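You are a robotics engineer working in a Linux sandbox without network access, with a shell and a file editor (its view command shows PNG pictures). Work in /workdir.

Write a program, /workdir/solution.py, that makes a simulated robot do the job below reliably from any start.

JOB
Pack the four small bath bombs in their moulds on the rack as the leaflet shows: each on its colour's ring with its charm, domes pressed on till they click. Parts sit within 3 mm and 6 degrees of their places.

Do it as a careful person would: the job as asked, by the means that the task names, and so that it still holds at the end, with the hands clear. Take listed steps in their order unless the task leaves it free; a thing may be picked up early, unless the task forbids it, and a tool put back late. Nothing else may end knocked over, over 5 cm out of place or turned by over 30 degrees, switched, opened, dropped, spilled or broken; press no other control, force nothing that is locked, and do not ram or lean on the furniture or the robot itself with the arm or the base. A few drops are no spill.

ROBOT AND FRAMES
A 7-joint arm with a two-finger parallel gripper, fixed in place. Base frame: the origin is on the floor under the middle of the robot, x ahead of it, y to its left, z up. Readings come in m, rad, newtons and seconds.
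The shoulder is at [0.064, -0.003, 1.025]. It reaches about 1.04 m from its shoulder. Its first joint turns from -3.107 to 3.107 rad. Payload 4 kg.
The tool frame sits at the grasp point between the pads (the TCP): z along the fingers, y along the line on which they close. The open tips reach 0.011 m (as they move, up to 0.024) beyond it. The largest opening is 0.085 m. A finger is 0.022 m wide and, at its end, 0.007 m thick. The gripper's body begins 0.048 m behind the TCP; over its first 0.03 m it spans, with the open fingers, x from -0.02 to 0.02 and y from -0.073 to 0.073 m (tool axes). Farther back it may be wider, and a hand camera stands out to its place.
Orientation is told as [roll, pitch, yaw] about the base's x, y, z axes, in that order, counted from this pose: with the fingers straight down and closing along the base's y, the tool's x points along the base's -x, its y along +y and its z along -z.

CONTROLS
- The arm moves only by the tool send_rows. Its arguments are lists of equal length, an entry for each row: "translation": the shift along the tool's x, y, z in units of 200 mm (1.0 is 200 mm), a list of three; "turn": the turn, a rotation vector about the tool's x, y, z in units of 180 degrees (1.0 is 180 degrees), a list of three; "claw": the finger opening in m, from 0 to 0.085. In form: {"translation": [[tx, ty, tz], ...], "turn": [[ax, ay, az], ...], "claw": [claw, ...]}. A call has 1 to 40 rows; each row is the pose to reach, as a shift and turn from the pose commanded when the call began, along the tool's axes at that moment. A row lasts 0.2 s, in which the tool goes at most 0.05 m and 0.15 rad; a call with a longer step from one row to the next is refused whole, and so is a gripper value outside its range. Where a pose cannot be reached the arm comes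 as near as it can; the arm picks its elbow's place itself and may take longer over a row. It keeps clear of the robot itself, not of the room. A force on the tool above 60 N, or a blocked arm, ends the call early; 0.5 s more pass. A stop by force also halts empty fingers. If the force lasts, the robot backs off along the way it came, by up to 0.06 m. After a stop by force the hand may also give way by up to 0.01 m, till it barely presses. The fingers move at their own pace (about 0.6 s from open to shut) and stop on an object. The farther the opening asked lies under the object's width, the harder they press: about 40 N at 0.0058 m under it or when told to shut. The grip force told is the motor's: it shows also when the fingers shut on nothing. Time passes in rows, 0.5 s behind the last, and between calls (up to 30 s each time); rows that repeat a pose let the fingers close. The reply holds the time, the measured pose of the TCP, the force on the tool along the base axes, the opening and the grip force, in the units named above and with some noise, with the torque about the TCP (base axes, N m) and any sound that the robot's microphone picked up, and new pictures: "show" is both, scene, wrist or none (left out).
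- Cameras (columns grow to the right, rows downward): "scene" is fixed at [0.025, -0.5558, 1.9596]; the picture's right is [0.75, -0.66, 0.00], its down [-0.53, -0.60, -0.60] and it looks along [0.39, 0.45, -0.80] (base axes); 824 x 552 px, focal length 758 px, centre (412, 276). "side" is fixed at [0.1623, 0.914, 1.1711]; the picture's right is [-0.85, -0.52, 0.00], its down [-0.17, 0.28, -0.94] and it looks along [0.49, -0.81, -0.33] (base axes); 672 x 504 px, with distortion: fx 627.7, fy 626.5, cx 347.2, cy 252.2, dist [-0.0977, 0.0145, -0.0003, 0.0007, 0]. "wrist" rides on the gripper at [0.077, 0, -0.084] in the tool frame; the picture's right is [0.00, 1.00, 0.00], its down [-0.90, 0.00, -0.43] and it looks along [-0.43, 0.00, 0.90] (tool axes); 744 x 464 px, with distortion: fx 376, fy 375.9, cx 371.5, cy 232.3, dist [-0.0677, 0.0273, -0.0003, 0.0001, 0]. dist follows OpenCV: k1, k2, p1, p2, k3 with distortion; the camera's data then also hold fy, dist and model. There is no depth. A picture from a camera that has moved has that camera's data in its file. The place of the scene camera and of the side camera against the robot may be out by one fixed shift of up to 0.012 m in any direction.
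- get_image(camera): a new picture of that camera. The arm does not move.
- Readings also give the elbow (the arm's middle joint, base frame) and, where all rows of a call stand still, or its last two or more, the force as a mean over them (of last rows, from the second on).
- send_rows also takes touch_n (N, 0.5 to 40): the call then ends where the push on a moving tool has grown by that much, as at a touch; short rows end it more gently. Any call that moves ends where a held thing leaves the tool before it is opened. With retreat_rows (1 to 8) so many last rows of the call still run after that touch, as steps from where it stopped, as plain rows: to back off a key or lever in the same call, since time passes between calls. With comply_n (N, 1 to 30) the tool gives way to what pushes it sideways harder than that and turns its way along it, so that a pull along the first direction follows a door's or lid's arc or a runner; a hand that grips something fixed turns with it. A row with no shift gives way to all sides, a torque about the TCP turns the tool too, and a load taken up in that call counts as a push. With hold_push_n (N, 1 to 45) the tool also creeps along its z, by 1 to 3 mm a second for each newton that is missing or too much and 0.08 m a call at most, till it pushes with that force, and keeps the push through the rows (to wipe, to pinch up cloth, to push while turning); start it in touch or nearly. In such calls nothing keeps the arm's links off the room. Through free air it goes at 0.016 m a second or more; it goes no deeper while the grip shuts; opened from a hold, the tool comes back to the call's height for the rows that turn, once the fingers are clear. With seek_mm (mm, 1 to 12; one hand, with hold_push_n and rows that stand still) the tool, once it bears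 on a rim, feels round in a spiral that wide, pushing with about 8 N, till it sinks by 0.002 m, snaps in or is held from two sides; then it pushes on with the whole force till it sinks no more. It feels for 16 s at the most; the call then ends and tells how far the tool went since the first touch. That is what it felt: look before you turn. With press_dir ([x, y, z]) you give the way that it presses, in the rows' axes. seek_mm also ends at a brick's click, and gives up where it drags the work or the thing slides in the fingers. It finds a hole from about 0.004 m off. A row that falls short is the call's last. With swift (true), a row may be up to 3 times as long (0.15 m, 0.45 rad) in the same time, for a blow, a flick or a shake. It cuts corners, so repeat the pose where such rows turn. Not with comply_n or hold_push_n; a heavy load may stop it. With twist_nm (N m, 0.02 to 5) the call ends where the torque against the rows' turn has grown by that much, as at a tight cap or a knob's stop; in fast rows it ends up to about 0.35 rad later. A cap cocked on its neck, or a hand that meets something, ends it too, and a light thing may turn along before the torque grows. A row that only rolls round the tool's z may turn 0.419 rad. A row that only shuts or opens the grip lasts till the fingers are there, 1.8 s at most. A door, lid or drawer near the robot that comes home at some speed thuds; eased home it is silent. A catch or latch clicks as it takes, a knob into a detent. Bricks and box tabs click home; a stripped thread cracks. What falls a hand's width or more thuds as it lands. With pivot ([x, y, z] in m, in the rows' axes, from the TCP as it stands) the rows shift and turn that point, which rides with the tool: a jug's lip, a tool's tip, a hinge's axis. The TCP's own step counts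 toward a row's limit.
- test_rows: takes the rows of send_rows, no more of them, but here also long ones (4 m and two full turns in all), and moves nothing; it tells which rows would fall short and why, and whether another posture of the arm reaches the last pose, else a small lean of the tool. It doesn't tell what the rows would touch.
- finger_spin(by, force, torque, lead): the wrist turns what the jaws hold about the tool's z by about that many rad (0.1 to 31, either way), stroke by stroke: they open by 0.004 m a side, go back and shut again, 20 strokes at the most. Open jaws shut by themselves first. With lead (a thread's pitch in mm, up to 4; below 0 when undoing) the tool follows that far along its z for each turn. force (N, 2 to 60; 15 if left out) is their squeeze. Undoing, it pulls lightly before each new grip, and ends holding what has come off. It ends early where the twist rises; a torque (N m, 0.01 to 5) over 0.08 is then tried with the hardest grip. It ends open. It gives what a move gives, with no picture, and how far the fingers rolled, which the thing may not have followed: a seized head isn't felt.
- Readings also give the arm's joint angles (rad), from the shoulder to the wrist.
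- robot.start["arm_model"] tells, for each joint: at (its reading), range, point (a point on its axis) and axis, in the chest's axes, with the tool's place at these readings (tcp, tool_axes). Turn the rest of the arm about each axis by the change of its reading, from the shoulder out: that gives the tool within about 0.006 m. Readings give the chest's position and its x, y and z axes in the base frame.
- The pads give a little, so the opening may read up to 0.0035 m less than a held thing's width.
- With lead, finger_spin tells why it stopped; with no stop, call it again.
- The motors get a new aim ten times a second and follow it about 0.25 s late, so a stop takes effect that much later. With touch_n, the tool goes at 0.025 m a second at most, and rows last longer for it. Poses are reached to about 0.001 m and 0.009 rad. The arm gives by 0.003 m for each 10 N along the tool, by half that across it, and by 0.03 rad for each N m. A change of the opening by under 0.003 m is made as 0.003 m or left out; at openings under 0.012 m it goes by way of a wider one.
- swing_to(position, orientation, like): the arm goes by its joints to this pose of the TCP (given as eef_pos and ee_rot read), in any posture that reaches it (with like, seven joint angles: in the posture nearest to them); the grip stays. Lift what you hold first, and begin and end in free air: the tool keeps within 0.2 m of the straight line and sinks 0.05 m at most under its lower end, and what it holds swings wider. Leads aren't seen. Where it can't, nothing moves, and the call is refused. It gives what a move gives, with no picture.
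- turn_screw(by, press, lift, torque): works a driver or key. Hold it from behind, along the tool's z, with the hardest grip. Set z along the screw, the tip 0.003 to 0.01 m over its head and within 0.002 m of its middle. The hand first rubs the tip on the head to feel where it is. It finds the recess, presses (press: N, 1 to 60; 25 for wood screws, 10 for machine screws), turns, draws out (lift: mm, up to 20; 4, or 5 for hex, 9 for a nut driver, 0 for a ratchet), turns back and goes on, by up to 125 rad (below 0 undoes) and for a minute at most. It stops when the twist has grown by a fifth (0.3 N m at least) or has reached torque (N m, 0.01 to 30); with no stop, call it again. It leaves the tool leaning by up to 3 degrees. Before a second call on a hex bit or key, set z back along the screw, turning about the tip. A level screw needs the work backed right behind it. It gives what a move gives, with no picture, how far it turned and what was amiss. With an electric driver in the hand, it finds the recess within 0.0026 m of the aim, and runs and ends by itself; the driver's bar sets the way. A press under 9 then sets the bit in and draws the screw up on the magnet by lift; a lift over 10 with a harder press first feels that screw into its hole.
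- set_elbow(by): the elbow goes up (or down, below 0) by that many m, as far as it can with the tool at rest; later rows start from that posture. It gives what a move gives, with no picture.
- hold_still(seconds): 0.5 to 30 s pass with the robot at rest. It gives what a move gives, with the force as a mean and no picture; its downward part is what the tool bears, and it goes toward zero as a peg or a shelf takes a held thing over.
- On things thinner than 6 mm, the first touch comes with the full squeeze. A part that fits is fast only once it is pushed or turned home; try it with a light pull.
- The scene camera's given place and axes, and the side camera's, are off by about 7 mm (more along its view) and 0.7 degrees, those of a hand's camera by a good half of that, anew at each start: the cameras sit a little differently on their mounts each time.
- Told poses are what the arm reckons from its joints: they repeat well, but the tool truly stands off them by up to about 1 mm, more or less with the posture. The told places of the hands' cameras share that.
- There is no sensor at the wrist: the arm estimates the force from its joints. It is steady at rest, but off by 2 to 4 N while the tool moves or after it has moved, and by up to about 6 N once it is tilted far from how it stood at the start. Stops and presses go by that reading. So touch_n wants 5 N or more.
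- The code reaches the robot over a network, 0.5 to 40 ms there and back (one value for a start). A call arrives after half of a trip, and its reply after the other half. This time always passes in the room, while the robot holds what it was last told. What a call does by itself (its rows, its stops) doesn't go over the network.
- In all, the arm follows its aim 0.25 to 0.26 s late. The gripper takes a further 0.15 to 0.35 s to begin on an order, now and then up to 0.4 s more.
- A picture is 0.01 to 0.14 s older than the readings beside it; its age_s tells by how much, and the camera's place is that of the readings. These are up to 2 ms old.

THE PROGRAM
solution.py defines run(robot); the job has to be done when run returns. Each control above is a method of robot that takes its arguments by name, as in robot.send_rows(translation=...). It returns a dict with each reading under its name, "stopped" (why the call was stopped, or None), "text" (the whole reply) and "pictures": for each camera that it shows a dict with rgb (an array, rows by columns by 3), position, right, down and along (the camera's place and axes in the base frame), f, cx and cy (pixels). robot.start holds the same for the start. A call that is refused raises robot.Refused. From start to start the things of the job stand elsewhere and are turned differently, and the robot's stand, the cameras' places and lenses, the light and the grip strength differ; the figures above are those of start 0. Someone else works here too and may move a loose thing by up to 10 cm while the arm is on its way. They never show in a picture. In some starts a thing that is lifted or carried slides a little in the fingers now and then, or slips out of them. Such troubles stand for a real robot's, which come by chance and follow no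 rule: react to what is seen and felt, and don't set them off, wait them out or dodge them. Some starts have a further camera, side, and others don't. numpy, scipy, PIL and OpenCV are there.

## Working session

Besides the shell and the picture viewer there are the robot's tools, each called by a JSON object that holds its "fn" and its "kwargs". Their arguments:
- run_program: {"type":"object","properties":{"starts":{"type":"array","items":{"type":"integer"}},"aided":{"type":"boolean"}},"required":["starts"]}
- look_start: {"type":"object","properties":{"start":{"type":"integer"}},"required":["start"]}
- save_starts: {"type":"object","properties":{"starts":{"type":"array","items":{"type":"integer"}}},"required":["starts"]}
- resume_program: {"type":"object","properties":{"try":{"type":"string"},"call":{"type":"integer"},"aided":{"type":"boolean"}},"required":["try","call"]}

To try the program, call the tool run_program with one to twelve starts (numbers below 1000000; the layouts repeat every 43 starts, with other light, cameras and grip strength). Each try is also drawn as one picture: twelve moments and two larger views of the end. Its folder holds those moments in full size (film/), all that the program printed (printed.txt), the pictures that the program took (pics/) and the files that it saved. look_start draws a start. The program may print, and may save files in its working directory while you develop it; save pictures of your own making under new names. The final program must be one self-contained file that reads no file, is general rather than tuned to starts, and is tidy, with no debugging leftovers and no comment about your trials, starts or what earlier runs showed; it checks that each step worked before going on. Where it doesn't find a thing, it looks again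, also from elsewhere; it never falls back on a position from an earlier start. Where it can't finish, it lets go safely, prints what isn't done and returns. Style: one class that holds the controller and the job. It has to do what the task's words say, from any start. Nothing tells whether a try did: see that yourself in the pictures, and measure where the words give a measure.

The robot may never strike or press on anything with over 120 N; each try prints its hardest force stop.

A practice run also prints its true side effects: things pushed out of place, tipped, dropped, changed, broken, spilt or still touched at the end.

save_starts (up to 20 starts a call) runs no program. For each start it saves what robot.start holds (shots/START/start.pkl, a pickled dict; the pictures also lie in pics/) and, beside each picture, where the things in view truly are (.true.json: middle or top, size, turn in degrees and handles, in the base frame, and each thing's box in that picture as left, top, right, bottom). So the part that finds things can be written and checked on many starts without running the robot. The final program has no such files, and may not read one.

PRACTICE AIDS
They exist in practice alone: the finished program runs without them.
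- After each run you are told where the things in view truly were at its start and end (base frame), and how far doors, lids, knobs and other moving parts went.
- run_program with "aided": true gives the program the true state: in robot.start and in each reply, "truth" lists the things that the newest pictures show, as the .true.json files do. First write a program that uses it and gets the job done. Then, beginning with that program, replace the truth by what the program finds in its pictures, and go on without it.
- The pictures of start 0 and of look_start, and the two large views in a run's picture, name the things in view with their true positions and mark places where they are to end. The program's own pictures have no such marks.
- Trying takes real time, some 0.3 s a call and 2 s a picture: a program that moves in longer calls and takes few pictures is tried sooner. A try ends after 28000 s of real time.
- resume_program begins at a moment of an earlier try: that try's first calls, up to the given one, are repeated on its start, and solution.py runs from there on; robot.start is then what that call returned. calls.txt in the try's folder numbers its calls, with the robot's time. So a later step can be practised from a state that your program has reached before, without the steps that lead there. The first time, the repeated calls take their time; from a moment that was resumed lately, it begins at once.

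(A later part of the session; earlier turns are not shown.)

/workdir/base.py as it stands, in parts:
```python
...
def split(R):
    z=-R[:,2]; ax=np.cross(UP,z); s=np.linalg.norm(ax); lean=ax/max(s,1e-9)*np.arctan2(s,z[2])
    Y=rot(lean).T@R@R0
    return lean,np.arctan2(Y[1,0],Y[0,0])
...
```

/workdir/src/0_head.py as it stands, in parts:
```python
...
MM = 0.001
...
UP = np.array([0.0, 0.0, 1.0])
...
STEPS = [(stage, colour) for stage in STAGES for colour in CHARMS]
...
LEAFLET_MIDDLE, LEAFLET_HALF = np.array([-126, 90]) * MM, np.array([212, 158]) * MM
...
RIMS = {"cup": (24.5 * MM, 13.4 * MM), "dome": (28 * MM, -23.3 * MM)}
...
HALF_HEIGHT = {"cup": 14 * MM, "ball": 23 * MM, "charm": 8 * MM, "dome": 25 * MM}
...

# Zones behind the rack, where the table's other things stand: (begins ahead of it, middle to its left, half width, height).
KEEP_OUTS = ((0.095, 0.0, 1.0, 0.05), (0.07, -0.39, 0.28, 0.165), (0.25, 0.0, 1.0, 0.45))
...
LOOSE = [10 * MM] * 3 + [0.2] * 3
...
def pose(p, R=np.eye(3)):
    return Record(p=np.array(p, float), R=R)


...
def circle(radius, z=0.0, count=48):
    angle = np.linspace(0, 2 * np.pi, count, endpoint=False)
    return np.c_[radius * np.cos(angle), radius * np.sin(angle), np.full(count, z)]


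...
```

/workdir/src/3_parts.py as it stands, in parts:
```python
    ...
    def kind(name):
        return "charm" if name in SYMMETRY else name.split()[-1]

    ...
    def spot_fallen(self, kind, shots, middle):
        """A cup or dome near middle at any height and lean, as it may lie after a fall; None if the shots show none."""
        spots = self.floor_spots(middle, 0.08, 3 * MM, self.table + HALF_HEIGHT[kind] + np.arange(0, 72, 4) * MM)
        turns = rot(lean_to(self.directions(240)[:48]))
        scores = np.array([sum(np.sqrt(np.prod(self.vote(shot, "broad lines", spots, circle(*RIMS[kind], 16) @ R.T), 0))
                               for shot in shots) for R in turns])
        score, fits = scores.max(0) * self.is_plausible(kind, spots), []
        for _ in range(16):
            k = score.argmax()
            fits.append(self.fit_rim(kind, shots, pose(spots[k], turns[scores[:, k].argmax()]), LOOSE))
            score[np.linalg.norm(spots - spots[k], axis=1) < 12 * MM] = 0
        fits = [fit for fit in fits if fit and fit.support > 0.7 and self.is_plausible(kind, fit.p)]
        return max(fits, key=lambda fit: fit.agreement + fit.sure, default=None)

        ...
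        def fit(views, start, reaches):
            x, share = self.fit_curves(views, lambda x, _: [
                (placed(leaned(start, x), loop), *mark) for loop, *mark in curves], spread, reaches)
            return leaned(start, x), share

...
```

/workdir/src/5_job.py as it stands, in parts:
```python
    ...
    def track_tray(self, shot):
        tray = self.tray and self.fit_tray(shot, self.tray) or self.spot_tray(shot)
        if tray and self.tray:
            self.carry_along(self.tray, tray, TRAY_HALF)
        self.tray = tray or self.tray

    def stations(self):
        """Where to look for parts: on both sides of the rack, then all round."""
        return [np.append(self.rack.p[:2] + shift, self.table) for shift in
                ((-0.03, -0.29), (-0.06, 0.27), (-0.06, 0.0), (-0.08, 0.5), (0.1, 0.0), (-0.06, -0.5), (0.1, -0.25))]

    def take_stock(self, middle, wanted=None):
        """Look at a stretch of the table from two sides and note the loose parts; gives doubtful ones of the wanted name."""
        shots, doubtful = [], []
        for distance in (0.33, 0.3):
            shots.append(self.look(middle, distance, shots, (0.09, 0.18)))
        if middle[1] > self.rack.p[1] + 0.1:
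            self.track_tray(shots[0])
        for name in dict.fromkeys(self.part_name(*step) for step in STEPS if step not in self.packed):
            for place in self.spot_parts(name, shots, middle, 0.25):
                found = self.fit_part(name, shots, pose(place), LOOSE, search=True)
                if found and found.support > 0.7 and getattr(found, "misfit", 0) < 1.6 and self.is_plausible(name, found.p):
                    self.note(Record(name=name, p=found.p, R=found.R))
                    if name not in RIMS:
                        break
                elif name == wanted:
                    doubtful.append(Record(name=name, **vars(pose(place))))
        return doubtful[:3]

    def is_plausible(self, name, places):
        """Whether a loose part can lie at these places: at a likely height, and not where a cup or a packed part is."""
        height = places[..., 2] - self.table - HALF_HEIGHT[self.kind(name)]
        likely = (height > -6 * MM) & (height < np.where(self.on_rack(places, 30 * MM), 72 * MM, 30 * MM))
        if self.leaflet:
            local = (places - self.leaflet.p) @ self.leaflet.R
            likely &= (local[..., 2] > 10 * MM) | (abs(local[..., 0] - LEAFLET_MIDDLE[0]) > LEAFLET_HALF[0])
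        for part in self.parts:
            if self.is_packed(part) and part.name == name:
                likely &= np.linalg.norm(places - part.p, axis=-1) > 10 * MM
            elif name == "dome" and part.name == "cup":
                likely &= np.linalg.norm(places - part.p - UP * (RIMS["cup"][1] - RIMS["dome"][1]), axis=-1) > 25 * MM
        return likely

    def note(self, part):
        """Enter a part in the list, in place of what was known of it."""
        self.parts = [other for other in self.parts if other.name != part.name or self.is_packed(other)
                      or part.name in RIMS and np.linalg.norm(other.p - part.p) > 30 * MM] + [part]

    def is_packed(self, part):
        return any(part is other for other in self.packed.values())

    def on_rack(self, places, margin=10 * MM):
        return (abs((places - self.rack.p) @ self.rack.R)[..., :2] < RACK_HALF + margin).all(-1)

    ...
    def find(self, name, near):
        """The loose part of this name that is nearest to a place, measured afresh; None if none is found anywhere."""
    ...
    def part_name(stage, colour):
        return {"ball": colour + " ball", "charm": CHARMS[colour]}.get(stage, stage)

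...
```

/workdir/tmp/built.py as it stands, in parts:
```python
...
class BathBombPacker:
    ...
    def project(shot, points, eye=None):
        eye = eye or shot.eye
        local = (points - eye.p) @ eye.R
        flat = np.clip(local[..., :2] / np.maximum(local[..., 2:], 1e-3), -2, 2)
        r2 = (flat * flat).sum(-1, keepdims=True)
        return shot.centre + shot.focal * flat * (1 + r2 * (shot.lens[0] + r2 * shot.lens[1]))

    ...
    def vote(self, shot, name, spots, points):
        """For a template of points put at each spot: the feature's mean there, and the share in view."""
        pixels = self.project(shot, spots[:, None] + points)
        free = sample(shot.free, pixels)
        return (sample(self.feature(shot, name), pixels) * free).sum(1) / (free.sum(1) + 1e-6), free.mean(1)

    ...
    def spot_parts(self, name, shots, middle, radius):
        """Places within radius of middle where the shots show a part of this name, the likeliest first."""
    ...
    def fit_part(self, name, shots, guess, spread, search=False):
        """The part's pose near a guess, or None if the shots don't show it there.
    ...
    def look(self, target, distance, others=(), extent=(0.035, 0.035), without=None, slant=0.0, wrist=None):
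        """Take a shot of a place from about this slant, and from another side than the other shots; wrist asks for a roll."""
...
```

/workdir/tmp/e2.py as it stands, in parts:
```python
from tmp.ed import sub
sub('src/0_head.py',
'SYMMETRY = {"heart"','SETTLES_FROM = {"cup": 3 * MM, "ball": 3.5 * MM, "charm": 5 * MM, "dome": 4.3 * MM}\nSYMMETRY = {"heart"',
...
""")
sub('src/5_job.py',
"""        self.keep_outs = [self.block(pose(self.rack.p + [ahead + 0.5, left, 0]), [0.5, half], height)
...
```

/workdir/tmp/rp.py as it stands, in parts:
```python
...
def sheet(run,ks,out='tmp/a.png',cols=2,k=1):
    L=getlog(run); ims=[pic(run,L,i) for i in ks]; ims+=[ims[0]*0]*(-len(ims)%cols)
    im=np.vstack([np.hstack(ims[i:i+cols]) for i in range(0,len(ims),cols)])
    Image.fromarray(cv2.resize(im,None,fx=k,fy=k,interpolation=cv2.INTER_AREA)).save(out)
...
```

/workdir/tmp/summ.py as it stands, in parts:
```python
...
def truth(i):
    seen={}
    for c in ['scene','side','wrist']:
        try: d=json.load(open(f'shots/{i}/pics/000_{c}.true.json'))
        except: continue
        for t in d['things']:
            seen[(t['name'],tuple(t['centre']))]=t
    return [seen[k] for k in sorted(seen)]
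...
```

```bash
cd /workdir && awk '$1>=0 && $1<=150' runs/023_start108/printed.txt | cut -c1-175 | grep -v 'guarded' | grep -v 'ball\|dome \[\|claw\|heart\|star\|fish\|flower' | head -150
```

```text
  0     0   home
  5    26   rack True [1.5,-2.3,0.0]
  6    29   rack True [4.0,4.5,-0.0]
  7    33   rack True [3.0,-2.6,0.0]
  8    38   rack True [-3.1,-7.6,-0.0]
  8    38   mount 5 1.0 [-0.2,0.7,9.6,-1.5,-3.0,5.9]
 11    45   feel -0.9 [0.5,-0.1,-0.9] lean 0 [2.  1.3 0.7]
 11    45   mount 5 1.0 [-0.2,0.2,10.1,-2.4,-3.1,5.7]
 12    47 rack [575.1,94.4,757.6] -91.7 table 739.6 mount [-0.2,0.2,10.1,-2.4,-3.1,5.7] white [186. 183. 171.] leaflet [593.9,307.6,809.3]
 14    54 stock [545.1,-195.6,739.6] tray None
 14    54       cup [468.3,-146.4,758.4] t1.9 | err [-0.7,0.6,0.4] t0
 14    54       cup [467.3,-232.4,759.9] t2.2 | err [-1.7,1.6,1.9] t0
 14    54       cup [468.7,-58.8,757.5] t0.8 | err [-0.3,1.2,-0.5] t0
 16    65 stock [515.1,364.4,739.6] tray [472.8,390.7,749.6]
 16    65 BRING cup pink
 18    75   inspect True 2 cup [468.6,-59.2,758.7] t0.4 | err [-0.4,0.8,0.7] t0 support=1.00 agreement=1.00 sure=1.00 n0
 18    75   plan cost 0.5 w 57.0 spare 14.0 lean 7->7 seated True lift 0.0 cpu 0.2
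 20    80   at grasp True [0.1,0.1,-0.5] support=0.92 agreement=0.91 sure=1.00 n0 cup [468.6,-59.2,758.7] t0.4 | err [-0.4,0.8,0.7] t0
 22    87   in hand [0.0,0.0,0.6] 0.0 support=0.57 agreement=0.57 sure=1.00 n0 cup [618.7,136.8,801.9] t0.2 | err [-0.3,0.8,-0.1] t1
 24    91   set down True [0.2,0.2,0.2]
 28   101   inspect True 2 cup [620.3,136.0,765.4] t0.1 | err [0.3,0.0,0.4] t0 support=0.92 agreement=0.86 sure=1.00 n0
 28   101   misplacement cup 0.42 [1.1,0.1,0.7] 0.1
 28   101 BRING cup yellow
 30   112   inspect True 2 cup [468.2,-146.0,758.3] t0.1 | err [-0.8,1.0,0.3] t0 support=1.00 agreement=1.00 sure=1.00 n0
 30   112   plan cost 0.5 w 57.0 spare 14.0 lean 7->7 seated True lift 0.0 cpu 0.2
 32   121   at grasp True [0.3,-0.0,-0.2] support=0.89 agreement=0.89 sure=1.00 n0 cup [468.2,-146.0,758.3] t0.1 | err [-0.8,1.0,0.3] t0
 34   128   in hand [0.0,-0.0,0.5] 0.0 support=0.71 agreement=0.68 sure=1.00 n0 cup [617.1,50.1,801.8] t0.1 | err [-0.9,0.1,-0.2] t1
 36   132   set down True [0.2,0.0,0.2]
 40   142   inspect True 2 cup [617.9,50.2,765.0] t0.1 | err [-0.1,0.2,0.0] t0 support=0.96 agreement=0.91 sure=1.00 n0
 40   142   misplacement cup 0.32 [0.9,0.1,0.4] 0.1
 40   142 BRING cup green
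 42   149   inspect True 2 cup [468.0,-233.1,758.4] t0.1 | err [-1.0,0.9,0.4] t0 support=1.00 agreement=1.00 sure=1.00 n0
 42   149   plan cost 0.2 w 57.0 spare 14.0 lean 0->0 seated True lift 0.0 cpu 0.2
 44   156   at grasp True [-0.0,-0.1,-0.1] support=0.98 agreement=0.98 sure=1.00 n0 cup [468.0,-233.1,758.4] t0.1 | err [-1.0,0.9,0.4] t0
 47   167   in hand [0.0,-0.0,0.5] 0.0 support=0.87 agreement=0.85 sure=1.00 n0 cup [533.0,138.8,801.9] t0.3 | err [-1.0,-0.2,-0.1] t0
 49   171   set down True [0.8,0.3,0.7]
 53   180   inspect True 2 cup [534.4,138.6,765.3] t0.3 | err [-0.6,0.6,0.3] t0 support=1.00 agreement=1.00 sure=1.00 n0
 53   180   misplacement cup 0.37 [1.0,0.1,0.6] 0.3
 53   180 BRING cup blue
 55   188 stock [530.9,52.5,739.6] tray [472.8,390.7,749.6]
 55   188       cup [551.0,-131.9,770.0] t1.7 | err [-67.0,-181.9,5.0] t0
 57   198   fallen cup [554.4,-61.6,759.8] t40.3 | err [-63.6,-111.6,-5.2] t0 support=0.95 agreement=0.94 sure=0.00 n0 cpu 6.0
 58   206   fallen None none cpu 9.3
 59   220   fallen None none cpu 12.2
 59   220   inspect False 4 cup [551.0,-131.9,770.0] t1.7 | err [-67.0,-181.9,5.0] t0 none
 61   239   fallen cup [631.7,144.5,757.4] t42.7 | err [11.7,8.5,-7.6] t0 support=0.72 agreement=0.23 sure=0.00 n0 cpu 6.0
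 62   248   fallen cup [610.0,136.7,769.5] t38.3 | err [-10.0,0.7,4.5] t0 support=0.70 agreement=0.19 sure=1.00 n0 cpu 9.2
 62   248   inspect True 3 cup [610.0,136.7,769.5] t38.3 | err [-10.0,0.7,4.5] t0 support=0.70 agreement=0.19 sure=1.00 n0
 62   248   ! no plan cup
 64   262   inspect False 2 cup [610.2,136.9,769.5] t38.3 | err [-9.8,0.9,4.5] t0 support=0.98 agreement=0.66 sure=1.00 n0
 66   268 stock [610.2,136.9,739.6] tray [472.8,390.7,749.6]
 66   268       cup [560.6,-36.5,768.0] t0.3 | err [-57.4,-86.5,3.0] t0
 66   268       cup [618.1,45.6,755.4] t8.1 | err [0.1,-4.4,-9.6] t0
 68   280   fallen None none cpu 6.1
 68   280   inspect False 2 cup [618.2,45.9,755.4] t8.1 | err [0.2,-4.1,-9.6] t0 none
 70   292   fallen None none cpu 5.9
 71   302   fallen cup [553.4,-58.9,752.1] t49.2 | err [-64.6,-108.9,-12.9] t0 support=0.76 agreement=0.36 sure=1.00 n0 cpu 10.2
 71   302   inspect True 3 cup [553.4,-58.9,752.1] t49.2 | err [-64.6,-108.9,-12.9] t0 support=0.76 agreement=0.36 sure=1.00 n0
 71   302   ! no plan cup
 73   319   fallen None none cpu 6.2
 74   329   fallen None none cpu 9.9
 75   342   fallen None none cpu 13.1
 75   342   inspect False 4 cup [553.4,-58.9,752.1] t49.2 | err [-64.6,-108.9,-12.9] t0 none
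 77   360 stock [553.4,-58.9,739.6] tray [472.8,390.7,749.6]
 79   370   fallen None none cpu 6.3
 80   382   fallen None none cpu 10.2
 81   394   fallen None none cpu 13.3
 81   394   inspect False 4 cup [570.9,-143.9,764.6] t0.0 | err [-47.1,-193.9,-0.4] t0 none
 83   415   fallen None none cpu 6.1
 83   415   inspect False 2 cup [570.9,-68.9,764.6] t0.0 | err [-47.1,-118.9,-0.4] t0 none
 85   426   fallen None none cpu 6.5
 85   426   inspect False 2 cup [535.9,146.1,753.6] t0.0 | err [0.9,8.1,-11.4] t0 none
 87   441 stock [545.0,-195.2,739.6] tray [472.8,390.7,749.6]
 89   453   fallen None none cpu 6.2
 90   462   fallen None none cpu 10.2
 91   478   fallen None none cpu 13.4
 91   478   inspect False 4 cup [552.5,-292.7,771.6] t0.0 | err [107.5,41.3,13.6] t0 none
 93   498   fallen None none cpu 6.2
 94   508   fallen None none cpu 10.3
 95   521   fallen None none cpu 13.6
 95   521   inspect False 4 cup [540.0,-72.7,757.6] t0.0 | err [-78.0,-122.7,-7.4] t0 none
 97   540   fallen cup [551.7,-228.5,750.8] t24.2 | err [106.7,105.5,-7.2] t0 support=0.70 agreement=0.40 sure=1.00 n0 cpu 6.2
 97   540   inspect True 2 cup [551.7,-228.5,750.8] t24.2 | err [106.7,105.5,-7.2] t0 support=0.70 agreement=0.40 sure=1.00 n0
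 97   540   ! no plan cup
 97   540 !! FAILED cup blue
 97   540 BRING cup blue
 99   552   fallen cup [551.1,-147.6,759.1] t59.7 | err [-66.9,-197.6,-5.9] t0 support=0.76 agreement=0.80 sure=1.00 n0 cpu 6.2
 99   552   inspect True 2 cup [551.1,-147.6,759.1] t59.7 | err [-66.9,-197.6,-5.9] t0 support=0.76 agreement=0.80 sure=1.00 n0
 99   552   ! no plan cup
101   564   fallen None none cpu 6.2
102   572   fallen None none cpu 10.3
102   572   inspect False 3 cup [551.1,-147.6,759.1] t59.7 | err [-66.9,-197.6,-5.9] t0 none
104   588 stock [551.1,-147.6,739.6] tray [472.8,390.7,749.6]
104   588       cup [554.0,-56.3,758.0] t19.5 | err [-64.0,-106.3,-7.0] t0
106   596   fallen None none cpu 6.0
107   605   fallen cup [555.8,-60.3,755.1] t55.0 | err [-62.2,-110.3,-9.9] t0 support=0.70 agreement=0.33 sure=0.00 n0 cpu 10.0
108   619   fallen None none cpu 14.7
108   619   inspect False 4 cup [554.0,-56.3,758.0] t19.5 | err [-64.0,-106.3,-7.0] t0 none
110   640   fallen None none cpu 6.3
111   649   fallen None none cpu 10.2
111   649   inspect False 3 cup [553.6,-222.6,771.6] t0.0 | err [108.6,111.4,13.6] t0 none
113   666   fallen None none cpu 5.9
113   666   inspect False 2 cup [553.6,-277.6,764.6] t0.0 | err [108.6,56.4,6.6] t0 none
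115   677   fallen cup [554.0,-61.4,758.7] t38.8 | err [-64.0,-111.4,-6.3] t0 support=0.74 agreement=0.72 sure=0.00 n0 cpu 6.0
116   687   fallen None none cpu 10.4
117   702   fallen None none cpu 14.3
117   702   inspect False 4 cup [553.6,-127.6,764.6] t0.0 | err [-64.4,-177.6,-0.4] t0 none
119   721 stock [545.2,-195.7,739.6] tray [472.8,390.7,749.6]
121   732   fallen None none cpu 6.2
122   740   fallen None none cpu 10.3
123   754   fallen None none cpu 13.4
123   754   inspect False 4 cup [570.2,-293.2,764.6] t0.0 | err [125.2,40.8,6.6] t0 none
125   774   fallen None none cpu 6.4
125   774   inspect False 2 cup [567.7,-65.7,757.6] t0.0 | err [-50.3,-115.7,-7.4] t0 none
127   787   fallen None none cpu 6.3
128   797   fallen None none cpu 10.9
129   811   fallen None none cpu 14.6
129   811   inspect False 4 cup [567.7,-220.7,757.6] t0.0 | err [122.7,113.3,-0.4] t0 none
131   833 stock [515.2,364.3,739.6] tray [472.3,390.6,749.6]
133   842 stock [515.2,94.3,739.6] tray [472.3,390.6,749.6]
135   852   fallen None none cpu 6.1
136   860   fallen None none cpu 11.0
136   860   inspect False 3 cup [550.2,-43.2,764.6] t0.0 | err [-67.8,-93.2,-0.4] t0 none
138   876   fallen None none cpu 6.5
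139   885   fallen None none cpu 10.7
140   900   fallen None none cpu 13.5
140   900   inspect False 4 cup [550.2,-120.7,764.6] t0.0 | err [-67.8,-170.7,-0.4] t0 none
142   920   inspect False 2 cup [620.2,141.8,753.6] t0.0 | err [0.2,5.8,-11.4] t0 support=1.00 agreement=0.99 sure=1.00 n0
144   927 stock [495.2,594.3,739.6] tray [471.9,390.9,749.6]
146   942 stock [675.2,94.3,739.6] tray [471.9,390.9,749.6]
146   942       cup [569.9,-50.0,769.4] t1.4 | err [-48.1,-100.0,4.4] t0
148   953   fallen None none cpu 6.8
149   963   fallen cup [554.3,-143.0,759.5] t52.2 | err [-63.7,-193.0,-5.5] t0 support=0.75 agreement=0.48 sure=0.00 n0 cpu 10.7
150   975   fallen cup [555.1,-144.9,753.6] t48.0 | err [-62.9,-194.9,-11.4] t0 support=0.74 agreement=0.27 sure=0.00 n0 cpu 13.5
150   975   inspect False 4 cup [569.9,-50.0,769.4] t1.4 | err [-48.1,-100.0,4.4] t0 support=0.74 agreement=0.27 sure=0.00 n0
 55   188 stock [530.9,52.5,739.6] tray [472.8,390.7,749.6]
 57   198   fallen cup [554.4,-61.6,759.8] t40.3 | err [-63.6,-111.6,-5.2] t0 support=0.95 agreement=0.94 sure
 58   206   fallen None none cpu 9.3
 59   220   fallen None none cpu 12.2
 59   220   inspect False 4 cup [551.0,-131.9,770.0] t1.7 | err [-67.0,-181.9,5.0] t0 none
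 61   239   fallen cup [631.7,144.5,757.4] t42.7 | err [11.7,8.5,-7.6] t0 support=0.72 agreement=0.23 sure=0.0
 62   248   fallen cup [610.0,136.7,769.5] t38.3 | err [-10.0,0.7,4.5] t0 support=0.70 agreement=0.19 sure=1.0
 62   248   ! no plan cup
 64   262   inspect False 2 cup [610.2,136.9,769.5] t38.3 | err [-9.8,0.9,4.5] t0 support=0.98 agreement=0.66 
 66   268 stock [610.2,136.9,739.6] tray [472.8,390.7,749.6]
 68   280   fallen None none cpu 6.1
 68   280   inspect False 2 cup [618.2,45.9,755.4] t8.1 | err [0.2,-4.1,-9.6] t0 none
 70   292   fallen None none cpu 5.9
 71   302   fallen cup [553.4,-58.9,752.1] t49.2 | err [-64.6,-108.9,-12.9] t0 support=0.76 agreement=0.36 sur
```

```bash
cd /workdir && cat > tmp/v7.py <<'EOF'
from tmp.t11 import *
run='023_start108'
sheet(run,[13,14,86,87])
b,S=at(run,[13,14])
mid=np.array([.5451,-.1956,.7396])
for n in('cup','dome'):
  for p in b.spot_parts(n,S,mid,.25):
    f=b.fit_part(n,S,pose(p),LOOSE); print(n,p.round(3),f and (f.p.round(4),round(f.support,2),round(f.agreement,2),f.sure))
f=b.fit_part('cup',S,pose([.445,-.334,.758]),LOOSE); print(f)
for s in S:
    print(b.vote(s,'lines',np.array([[.445,-.334,.758]]),circle(*RIMS['cup'],20)), b.project(s,np.array([.445,-.334,.771])))
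EOF
python -m tmp.v7; grep -n "inspect True.*cup\|^ *[0-9]* *[0-9]* stock" runs/023_start108/printed.txt | cut -c1-150 | sed -n '20,40p'
```

```text
cup [ 0.468 -0.146  0.758] (array([ 0.4682, -0.1463,  0.7584]), np.float64(1.0), np.float64(1.0), np.True_)
cup [ 0.468 -0.233  0.758] (array([ 0.4673, -0.2324,  0.7599]), np.float64(0.96), np.float64(0.97), np.True_)
cup [ 0.47  -0.056  0.754] (array([ 0.4687, -0.0588,  0.7575]), np.float64(0.86), np.float64(0.84), np.True_)
cup [ 0.553 -0.076  0.772] (array([ 0.5538, -0.073 ,  0.7651]), np.float64(0.57), np.float64(0.59), np.False_)
cup [ 0.535 -0.228  0.765] (array([ 0.5351, -0.2283,  0.7628]), np.float64(0.54), np.float64(0.48), np.False_)
cup [ 0.535 -0.153  0.765] (array([ 0.5354, -0.1523,  0.7626]), np.float64(0.57), np.float64(0.51), np.False_)
dome [ 0.555 -0.058  0.769] (array([ 0.5543, -0.0594,  0.7701]), np.float64(0.99), np.float64(0.97), np.True_)
dome [ 0.555 -0.321  0.769] (array([ 0.554 , -0.3203,  0.7696]), np.float64(0.98), np.float64(0.97), np.True_)
dome [ 0.555 -0.146  0.769] (array([ 0.5542, -0.1468,  0.7702]), np.float64(0.94), np.float64(0.9), np.True_)
dome [ 0.555 -0.233  0.769] (array([ 0.5542, -0.2334,  0.7697]), np.float64(0.92), np.float64(0.92), np.True_)
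dome [ 0.478 -0.041  0.765] (array([ 0.4786, -0.0388,  0.7625]), np.float64(0.58), np.float64(0.51), np.False_)
dome [ 0.478 -0.238  0.765] (array([ 0.4776, -0.2383,  0.7644]), np.float64(0.54), np.float64(0.56), np.False_)
namespace(p=array([ 0.44444213, -0.33441021,  0.75641663]), R=array([[ 9.99919516e-01,  2.70328175e-05, -1.26870405e-02],
       [ 2.70328175e-05,  9.99990920e-01,  4.26129436e-03],
       [ 1.26870405e-02, -4.26129436e-03,  9.99910436e-01]]), support=np.float64(1.0), agreement=np.float64(0.5381944444444444), sure=False)
(array([0.], dtype=float32), array([0.], dtype=float32)) [215.00123225 -54.14525508]
(array([0.53771937], dtype=float32), array([0.45], dtype=float32)) [158.466976    -4.65960387]
186:133   842 stock [515.2,94.3,739.6] tray [472.3,390.6,749.6]
202:144   927 stock [495.2,594.3,739.6] tray [471.9,390.9,749.6]
209:146   942 stock [675.2,94.3,739.6] tray [471.9,390.9,749.6]
223:156  1021 stock [515.2,-405.7,739.6] tray [471.9,390.9,749.6]
228:158  1029   inspect True 2 cup [443.9,-333.5,758.4] t0.1 | err [-1.1,0.5,0.4] t0 support=1.00 agreement=1.00 sure=1.00 n0
238:169  1060   inspect True 2 cup [531.8,52.3,765.5] t0.3 | err [-0.2,0.3,0.5] t0 support=0.99 agreement=0.98 sure=1.00 n0
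367:284  1403 stock [630.9,162.0,739.6] tray [471.9,390.9,749.6]
453: 55   188 stock [530.9,52.5,739.6] tray [472.8,390.7,749.6]
462: 66   268 stock [610.2,136.9,739.6] tray [472.8,390.7,749.6]
```

View /workdir/tmp/a.png

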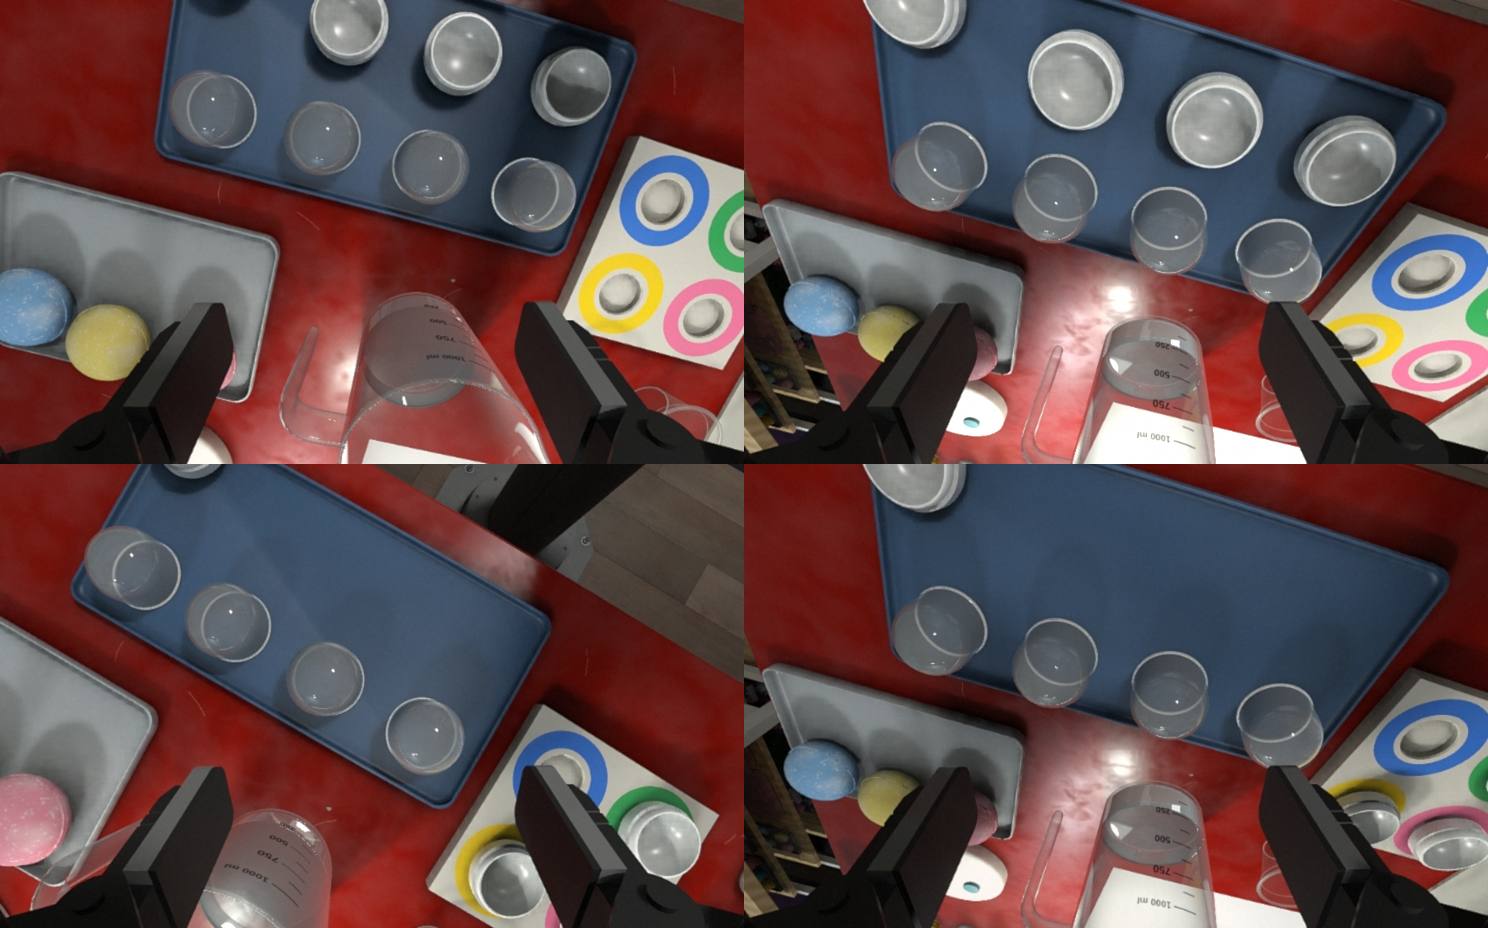

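```bash
cd /workdir && cat > tmp/v8.py <<'EOF'
from tmp.summ import truth
import numpy as np
O={}
for i in range(43):
    T=truth(i); r=[t for t in T if 'rack' in t['name']][0]['centre']
    for t in T:
        k=t['name'].split()[-1]; O.setdefault(k,[]).append(np.subtract(t['centre'],r)[:2]); 
    O.setdefault('R',[]).append(r[:2])
for k,v in O.items(): print(k,np.min(v,0).round(3),np.max(v,0).round(3))
EOF
python -m tmp.v8; grep -h "fallen [cd]" runs/019_*/printed.txt runs/020_*/printed.txt | grep agreement | cut -c1-170 | sort -u | head -30;  awk '$1>=280 && $1<=292' runs/023_start108/printed.txt | cut -c1-150 | head -20
```

```text
cup [-0.132 -0.447] [-0.059 -0.153]
dome [-0.031 -0.339] [ 0.037 -0.141]
rack [0. 0.] [0. 0.]
charm [-0.151  0.126] [-0.042  0.476]
ball [-0.081  0.142] [-0.022  0.414]
R [ 0.533 -0.103] [0.759 0.102]
 41   139   fallen cup [530.3,-149.0,765.7] t30.8 | err [0.3,-1.0,-0.3] t30 support=0.88 agreement=0.87 sure=1
 41   139   fallen cup [530.3,-149.0,765.7] t30.8 | err [0.3,-1.0,-0.3] t30 support=0.88 agreement=0.87 sure=1.00 n0 cpu 5.5
304   974   fallen dome [616.0,-102.5,828.6] t15.6 | err [7.0,-12.5,44.6] t164 support=1.00 agreement=1.00 sure=1.00 n0 cpu 6.0
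280  1381   misplacement heart 0.36 [0.7,-0.3,1.0] 3.0
280  1381   misplacement flower 0.24 [-0.5,0.1,0.6] 0.7
280  1381   misplacement star 0.28 [0.8,0.2,-0.3] 1.9
280  1381   misplacement fish 0.23 [0.4,0.5,-0.1] 1.9
280  1381 BRING dome pink
281  1387   rack True [-0.7,0.4,0.0]
282  1390   fallen None none cpu 6.1
282  1390   inspect False 2 dome [630.9,162.0,763.6] t1.3 | err [75.9,222.0,-5.4] t0 none
284  1403 stock [630.9,162.0,739.6] tray [471.9,390.9,749.6]
284  1403       dome [515.9,156.6,763.3] t1.4 | err [-39.1,216.6,-5.7] t0
284  1403       dome [554.4,-58.7,769.6] t0.2 | err [-0.6,1.3,0.6] t0
286  1411   fallen None none cpu 6.0
286  1411   inspect False 2 dome [516.2,156.2,763.3] t1.4 | err [-38.8,216.2,-5.7] t0 none
288  1424   inspect True 2 dome [554.2,-59.0,768.9] t0.5 | err [-0.8,1.0,-0.1] t0 support=0.94 agreement=0.95 sure=1.00 n0
288  1424   plan cost 0.1 w 58.0 spare 14.0 lean 1->0 seated True lift 0.0 cpu 0.4
290  1430     guarded free [-0.2,-0.0,-0.3] [1.9 0.6 0.1]
290  1430   at grasp True [0.0,0.3,0.2] support=0.94 agreement=0.94 sure=1.00 n0 dome [554.2,-59.0,768.9] t0.5 | err [-0.8,1.0,-0.1] t0
291  1432     claw 52.5 56.7 10.8
292  1439   in hand [-0.0,-0.0,-0.9] 0.0 support=0.72 agreement=0.72 sure=1.00 n0 dome [619.7,135.8,859.5] t0.1 | err [-1.3,-0.2,0.5] t0
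```

```bash
cd /workdir && cat > tmp/e3.py <<'EOF'
from tmp.ed import sub
import re
s=open('src/5_job.py').read()
a=s.index("    def stations(self):"); b=s.index("    def note(self, part):")
s=s[:a]+'''    def stations(self):
        """Where to look for parts: on both sides of the rack, then all round."""
        return [np.append(self.rack.p[:2] + shift, self.table) for shift in STATIONS]

    def take_stock(self, middle, wanted=None):
        """Look at a stretch of the table from two sides and note the loose parts; gives doubtful ones of one name."""
        shots, finds, doubtful = [], [], []
        for distance in (0.35, 0.32):
            shots.append(self.look(middle, distance, shots, (0.11, 0.19)))
        if middle[1] > self.rack.p[1] + 0.1:
            self.track_tray(shots[0])
        self.parts = [part for part in self.parts if part.name not in RIMS or self.is_packed(part)
                      or np.linalg.norm((part.p - middle)[:2] / [0.09, 0.17]) > 1]
        for name in dict.fromkeys(self.part_name(*step) for step in STEPS if step not in self.packed):
            for place in self.spot_parts(name, shots, middle, 0.25):
                found = self.fit_part(name, shots, pose(place), LOOSE, search=True)
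                if found and found.support > 0.7 and getattr(found, "misfit", 0) < 1.6:
                    finds.append((found.support + found.sure, Record(name=name, p=found.p, R=found.R)))
                    if name not in RIMS and self.is_plausible(name, found.p):
                        break
                elif name == wanted:
                    doubtful.append(Record(name=name, **vars(pose(place))))
        for _, part in sorted(finds, key=lambda find: -find[0]):
            if self.is_plausible(part.name, part.p):
                self.note(part)
        return [part for part in doubtful if self.is_plausible(wanted, part.p)][:3]

    def is_plausible(self, name, places):
        """Whether a loose part can lie at these places: at a likely height, and where no other thing is."""
        height = places[..., 2] - self.table - HALF_HEIGHT[self.kind(name)]
        likely = (height > -6 * MM) & (height < np.where(self.on_rack(places, 30 * MM), 72 * MM, 30 * MM))
        if self.leaflet:
            local = (places - self.leaflet.p) @ self.leaflet.R
            likely &= (local[..., 2] > 10 * MM) | (abs(local[..., 0] - LEAFLET_MIDDLE[0]) > LEAFLET_HALF[0])
        for part in self.parts:
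            if name in RIMS and part.name in RIMS and (part.name != name or self.is_packed(part)):
                apart = places - part.p
                likely &= (np.linalg.norm(apart[..., :2], axis=-1) > 45 * MM) | (apart[..., 2] > 18 * MM)
                if (name, part.name) == ("dome", "cup"):
                    likely &= np.linalg.norm(apart - UP * (RIMS["cup"][1] - RIMS["dome"][1]), axis=-1) > 25 * MM
        return likely

'''+s[b:]
open('src/5_job.py','w').write(s)
sub('src/0_head.py',"# Zones behind the rack,","""# Where to look for parts, ahead and to the left of the rack: on both sides of it, then all round.
STATIONS = ((-0.055, -0.3), (-0.08, 0.29), (-0.06, 0.0), (-0.08, 0.5), (0.1, 0.0), (-0.06, -0.5), (0.1, -0.25),
            (-0.15, -0.2), (-0.16, 0.2))

# Zones behind the rack,""")
sub('src/5_job.py','''        """Where to look for parts: on both sides of the rack, then all round."""\n''','')
sub('src/3_parts.py',"if fit and fit.support > 0.7 and self.is_plausible(kind, fit.p)]","if fit and fit.support > 0.7 and fit.agreement > 0.5 and self.is_plausible(kind, fit.p)]")
EOF
python -m tmp.e3 && python -m tmp.mk dbg && python -m tmp.smoke 023_start108 120 | tail -5; cat tmp/smoke.py; grep -n "misplacement fish\|inspect.*fish" runs/023_start102/printed.txt | cut -c1-170
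```

```text
1731 lines

EVENTS
 13    51   home
packed 0 calls 16 pics 10 time 61.8

import sys,importlib.util,io,contextlib,os
from tmp.rp import Replay,Stop
spec=importlib.util.spec_from_file_location('sol','/workdir/solution.py'); m=importlib.util.module_from_spec(spec); spec.loader.exec_module(m)
if hasattr(m,'DROP'): m.DROP.clear()
r=Replay(sys.argv[1] if sys.argv[1:] else '017_start8',int(sys.argv[2]) if sys.argv[2:] else 45); o=io.StringIO()
try:
    with contextlib.redirect_stdout(o): m.run(r)
except Stop: print('stopped at',r.k)
print(o.getvalue()[-700:])
if os.path.exists('log.pkl'): os.remove('log.pkl')
193:166   476   inspect True 3 fish [545.3,107.6,755.6] t1.3 y-90 | err [0.3,-0.4,-0.4] t0 y-90 misfit=0.26 support=1.00 lead=0.39 sure=1.00 n3
205:178   504   inspect True 2 fish [619.1,-86.4,805.3] t1.2 y-97 | err [0.1,-0.4,-0.7] t0 y-96 misfit=0.30 support=1.00 lead=1.00 sure=1.00 n2
206:178   504   misplacement fish 0.68 [0.7,0.2,-0.4] 4.2
211:180   510   misplacement fish 0.67 [1.1,0.1,-0.9] 4.8
```

```bash
cd /workdir; ls; wc -l src/*.py solution.py
```

```text
base.py
pics
runs
shots
solution.py
src
start0
tmp
   191 src/0_head.py
   202 src/1_motion.py
   227 src/2_vision.py
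   305 src/3_parts.py
   184 src/4_plan.py
   446 src/5_job.py
  1731 solution.py
  3286 total
```

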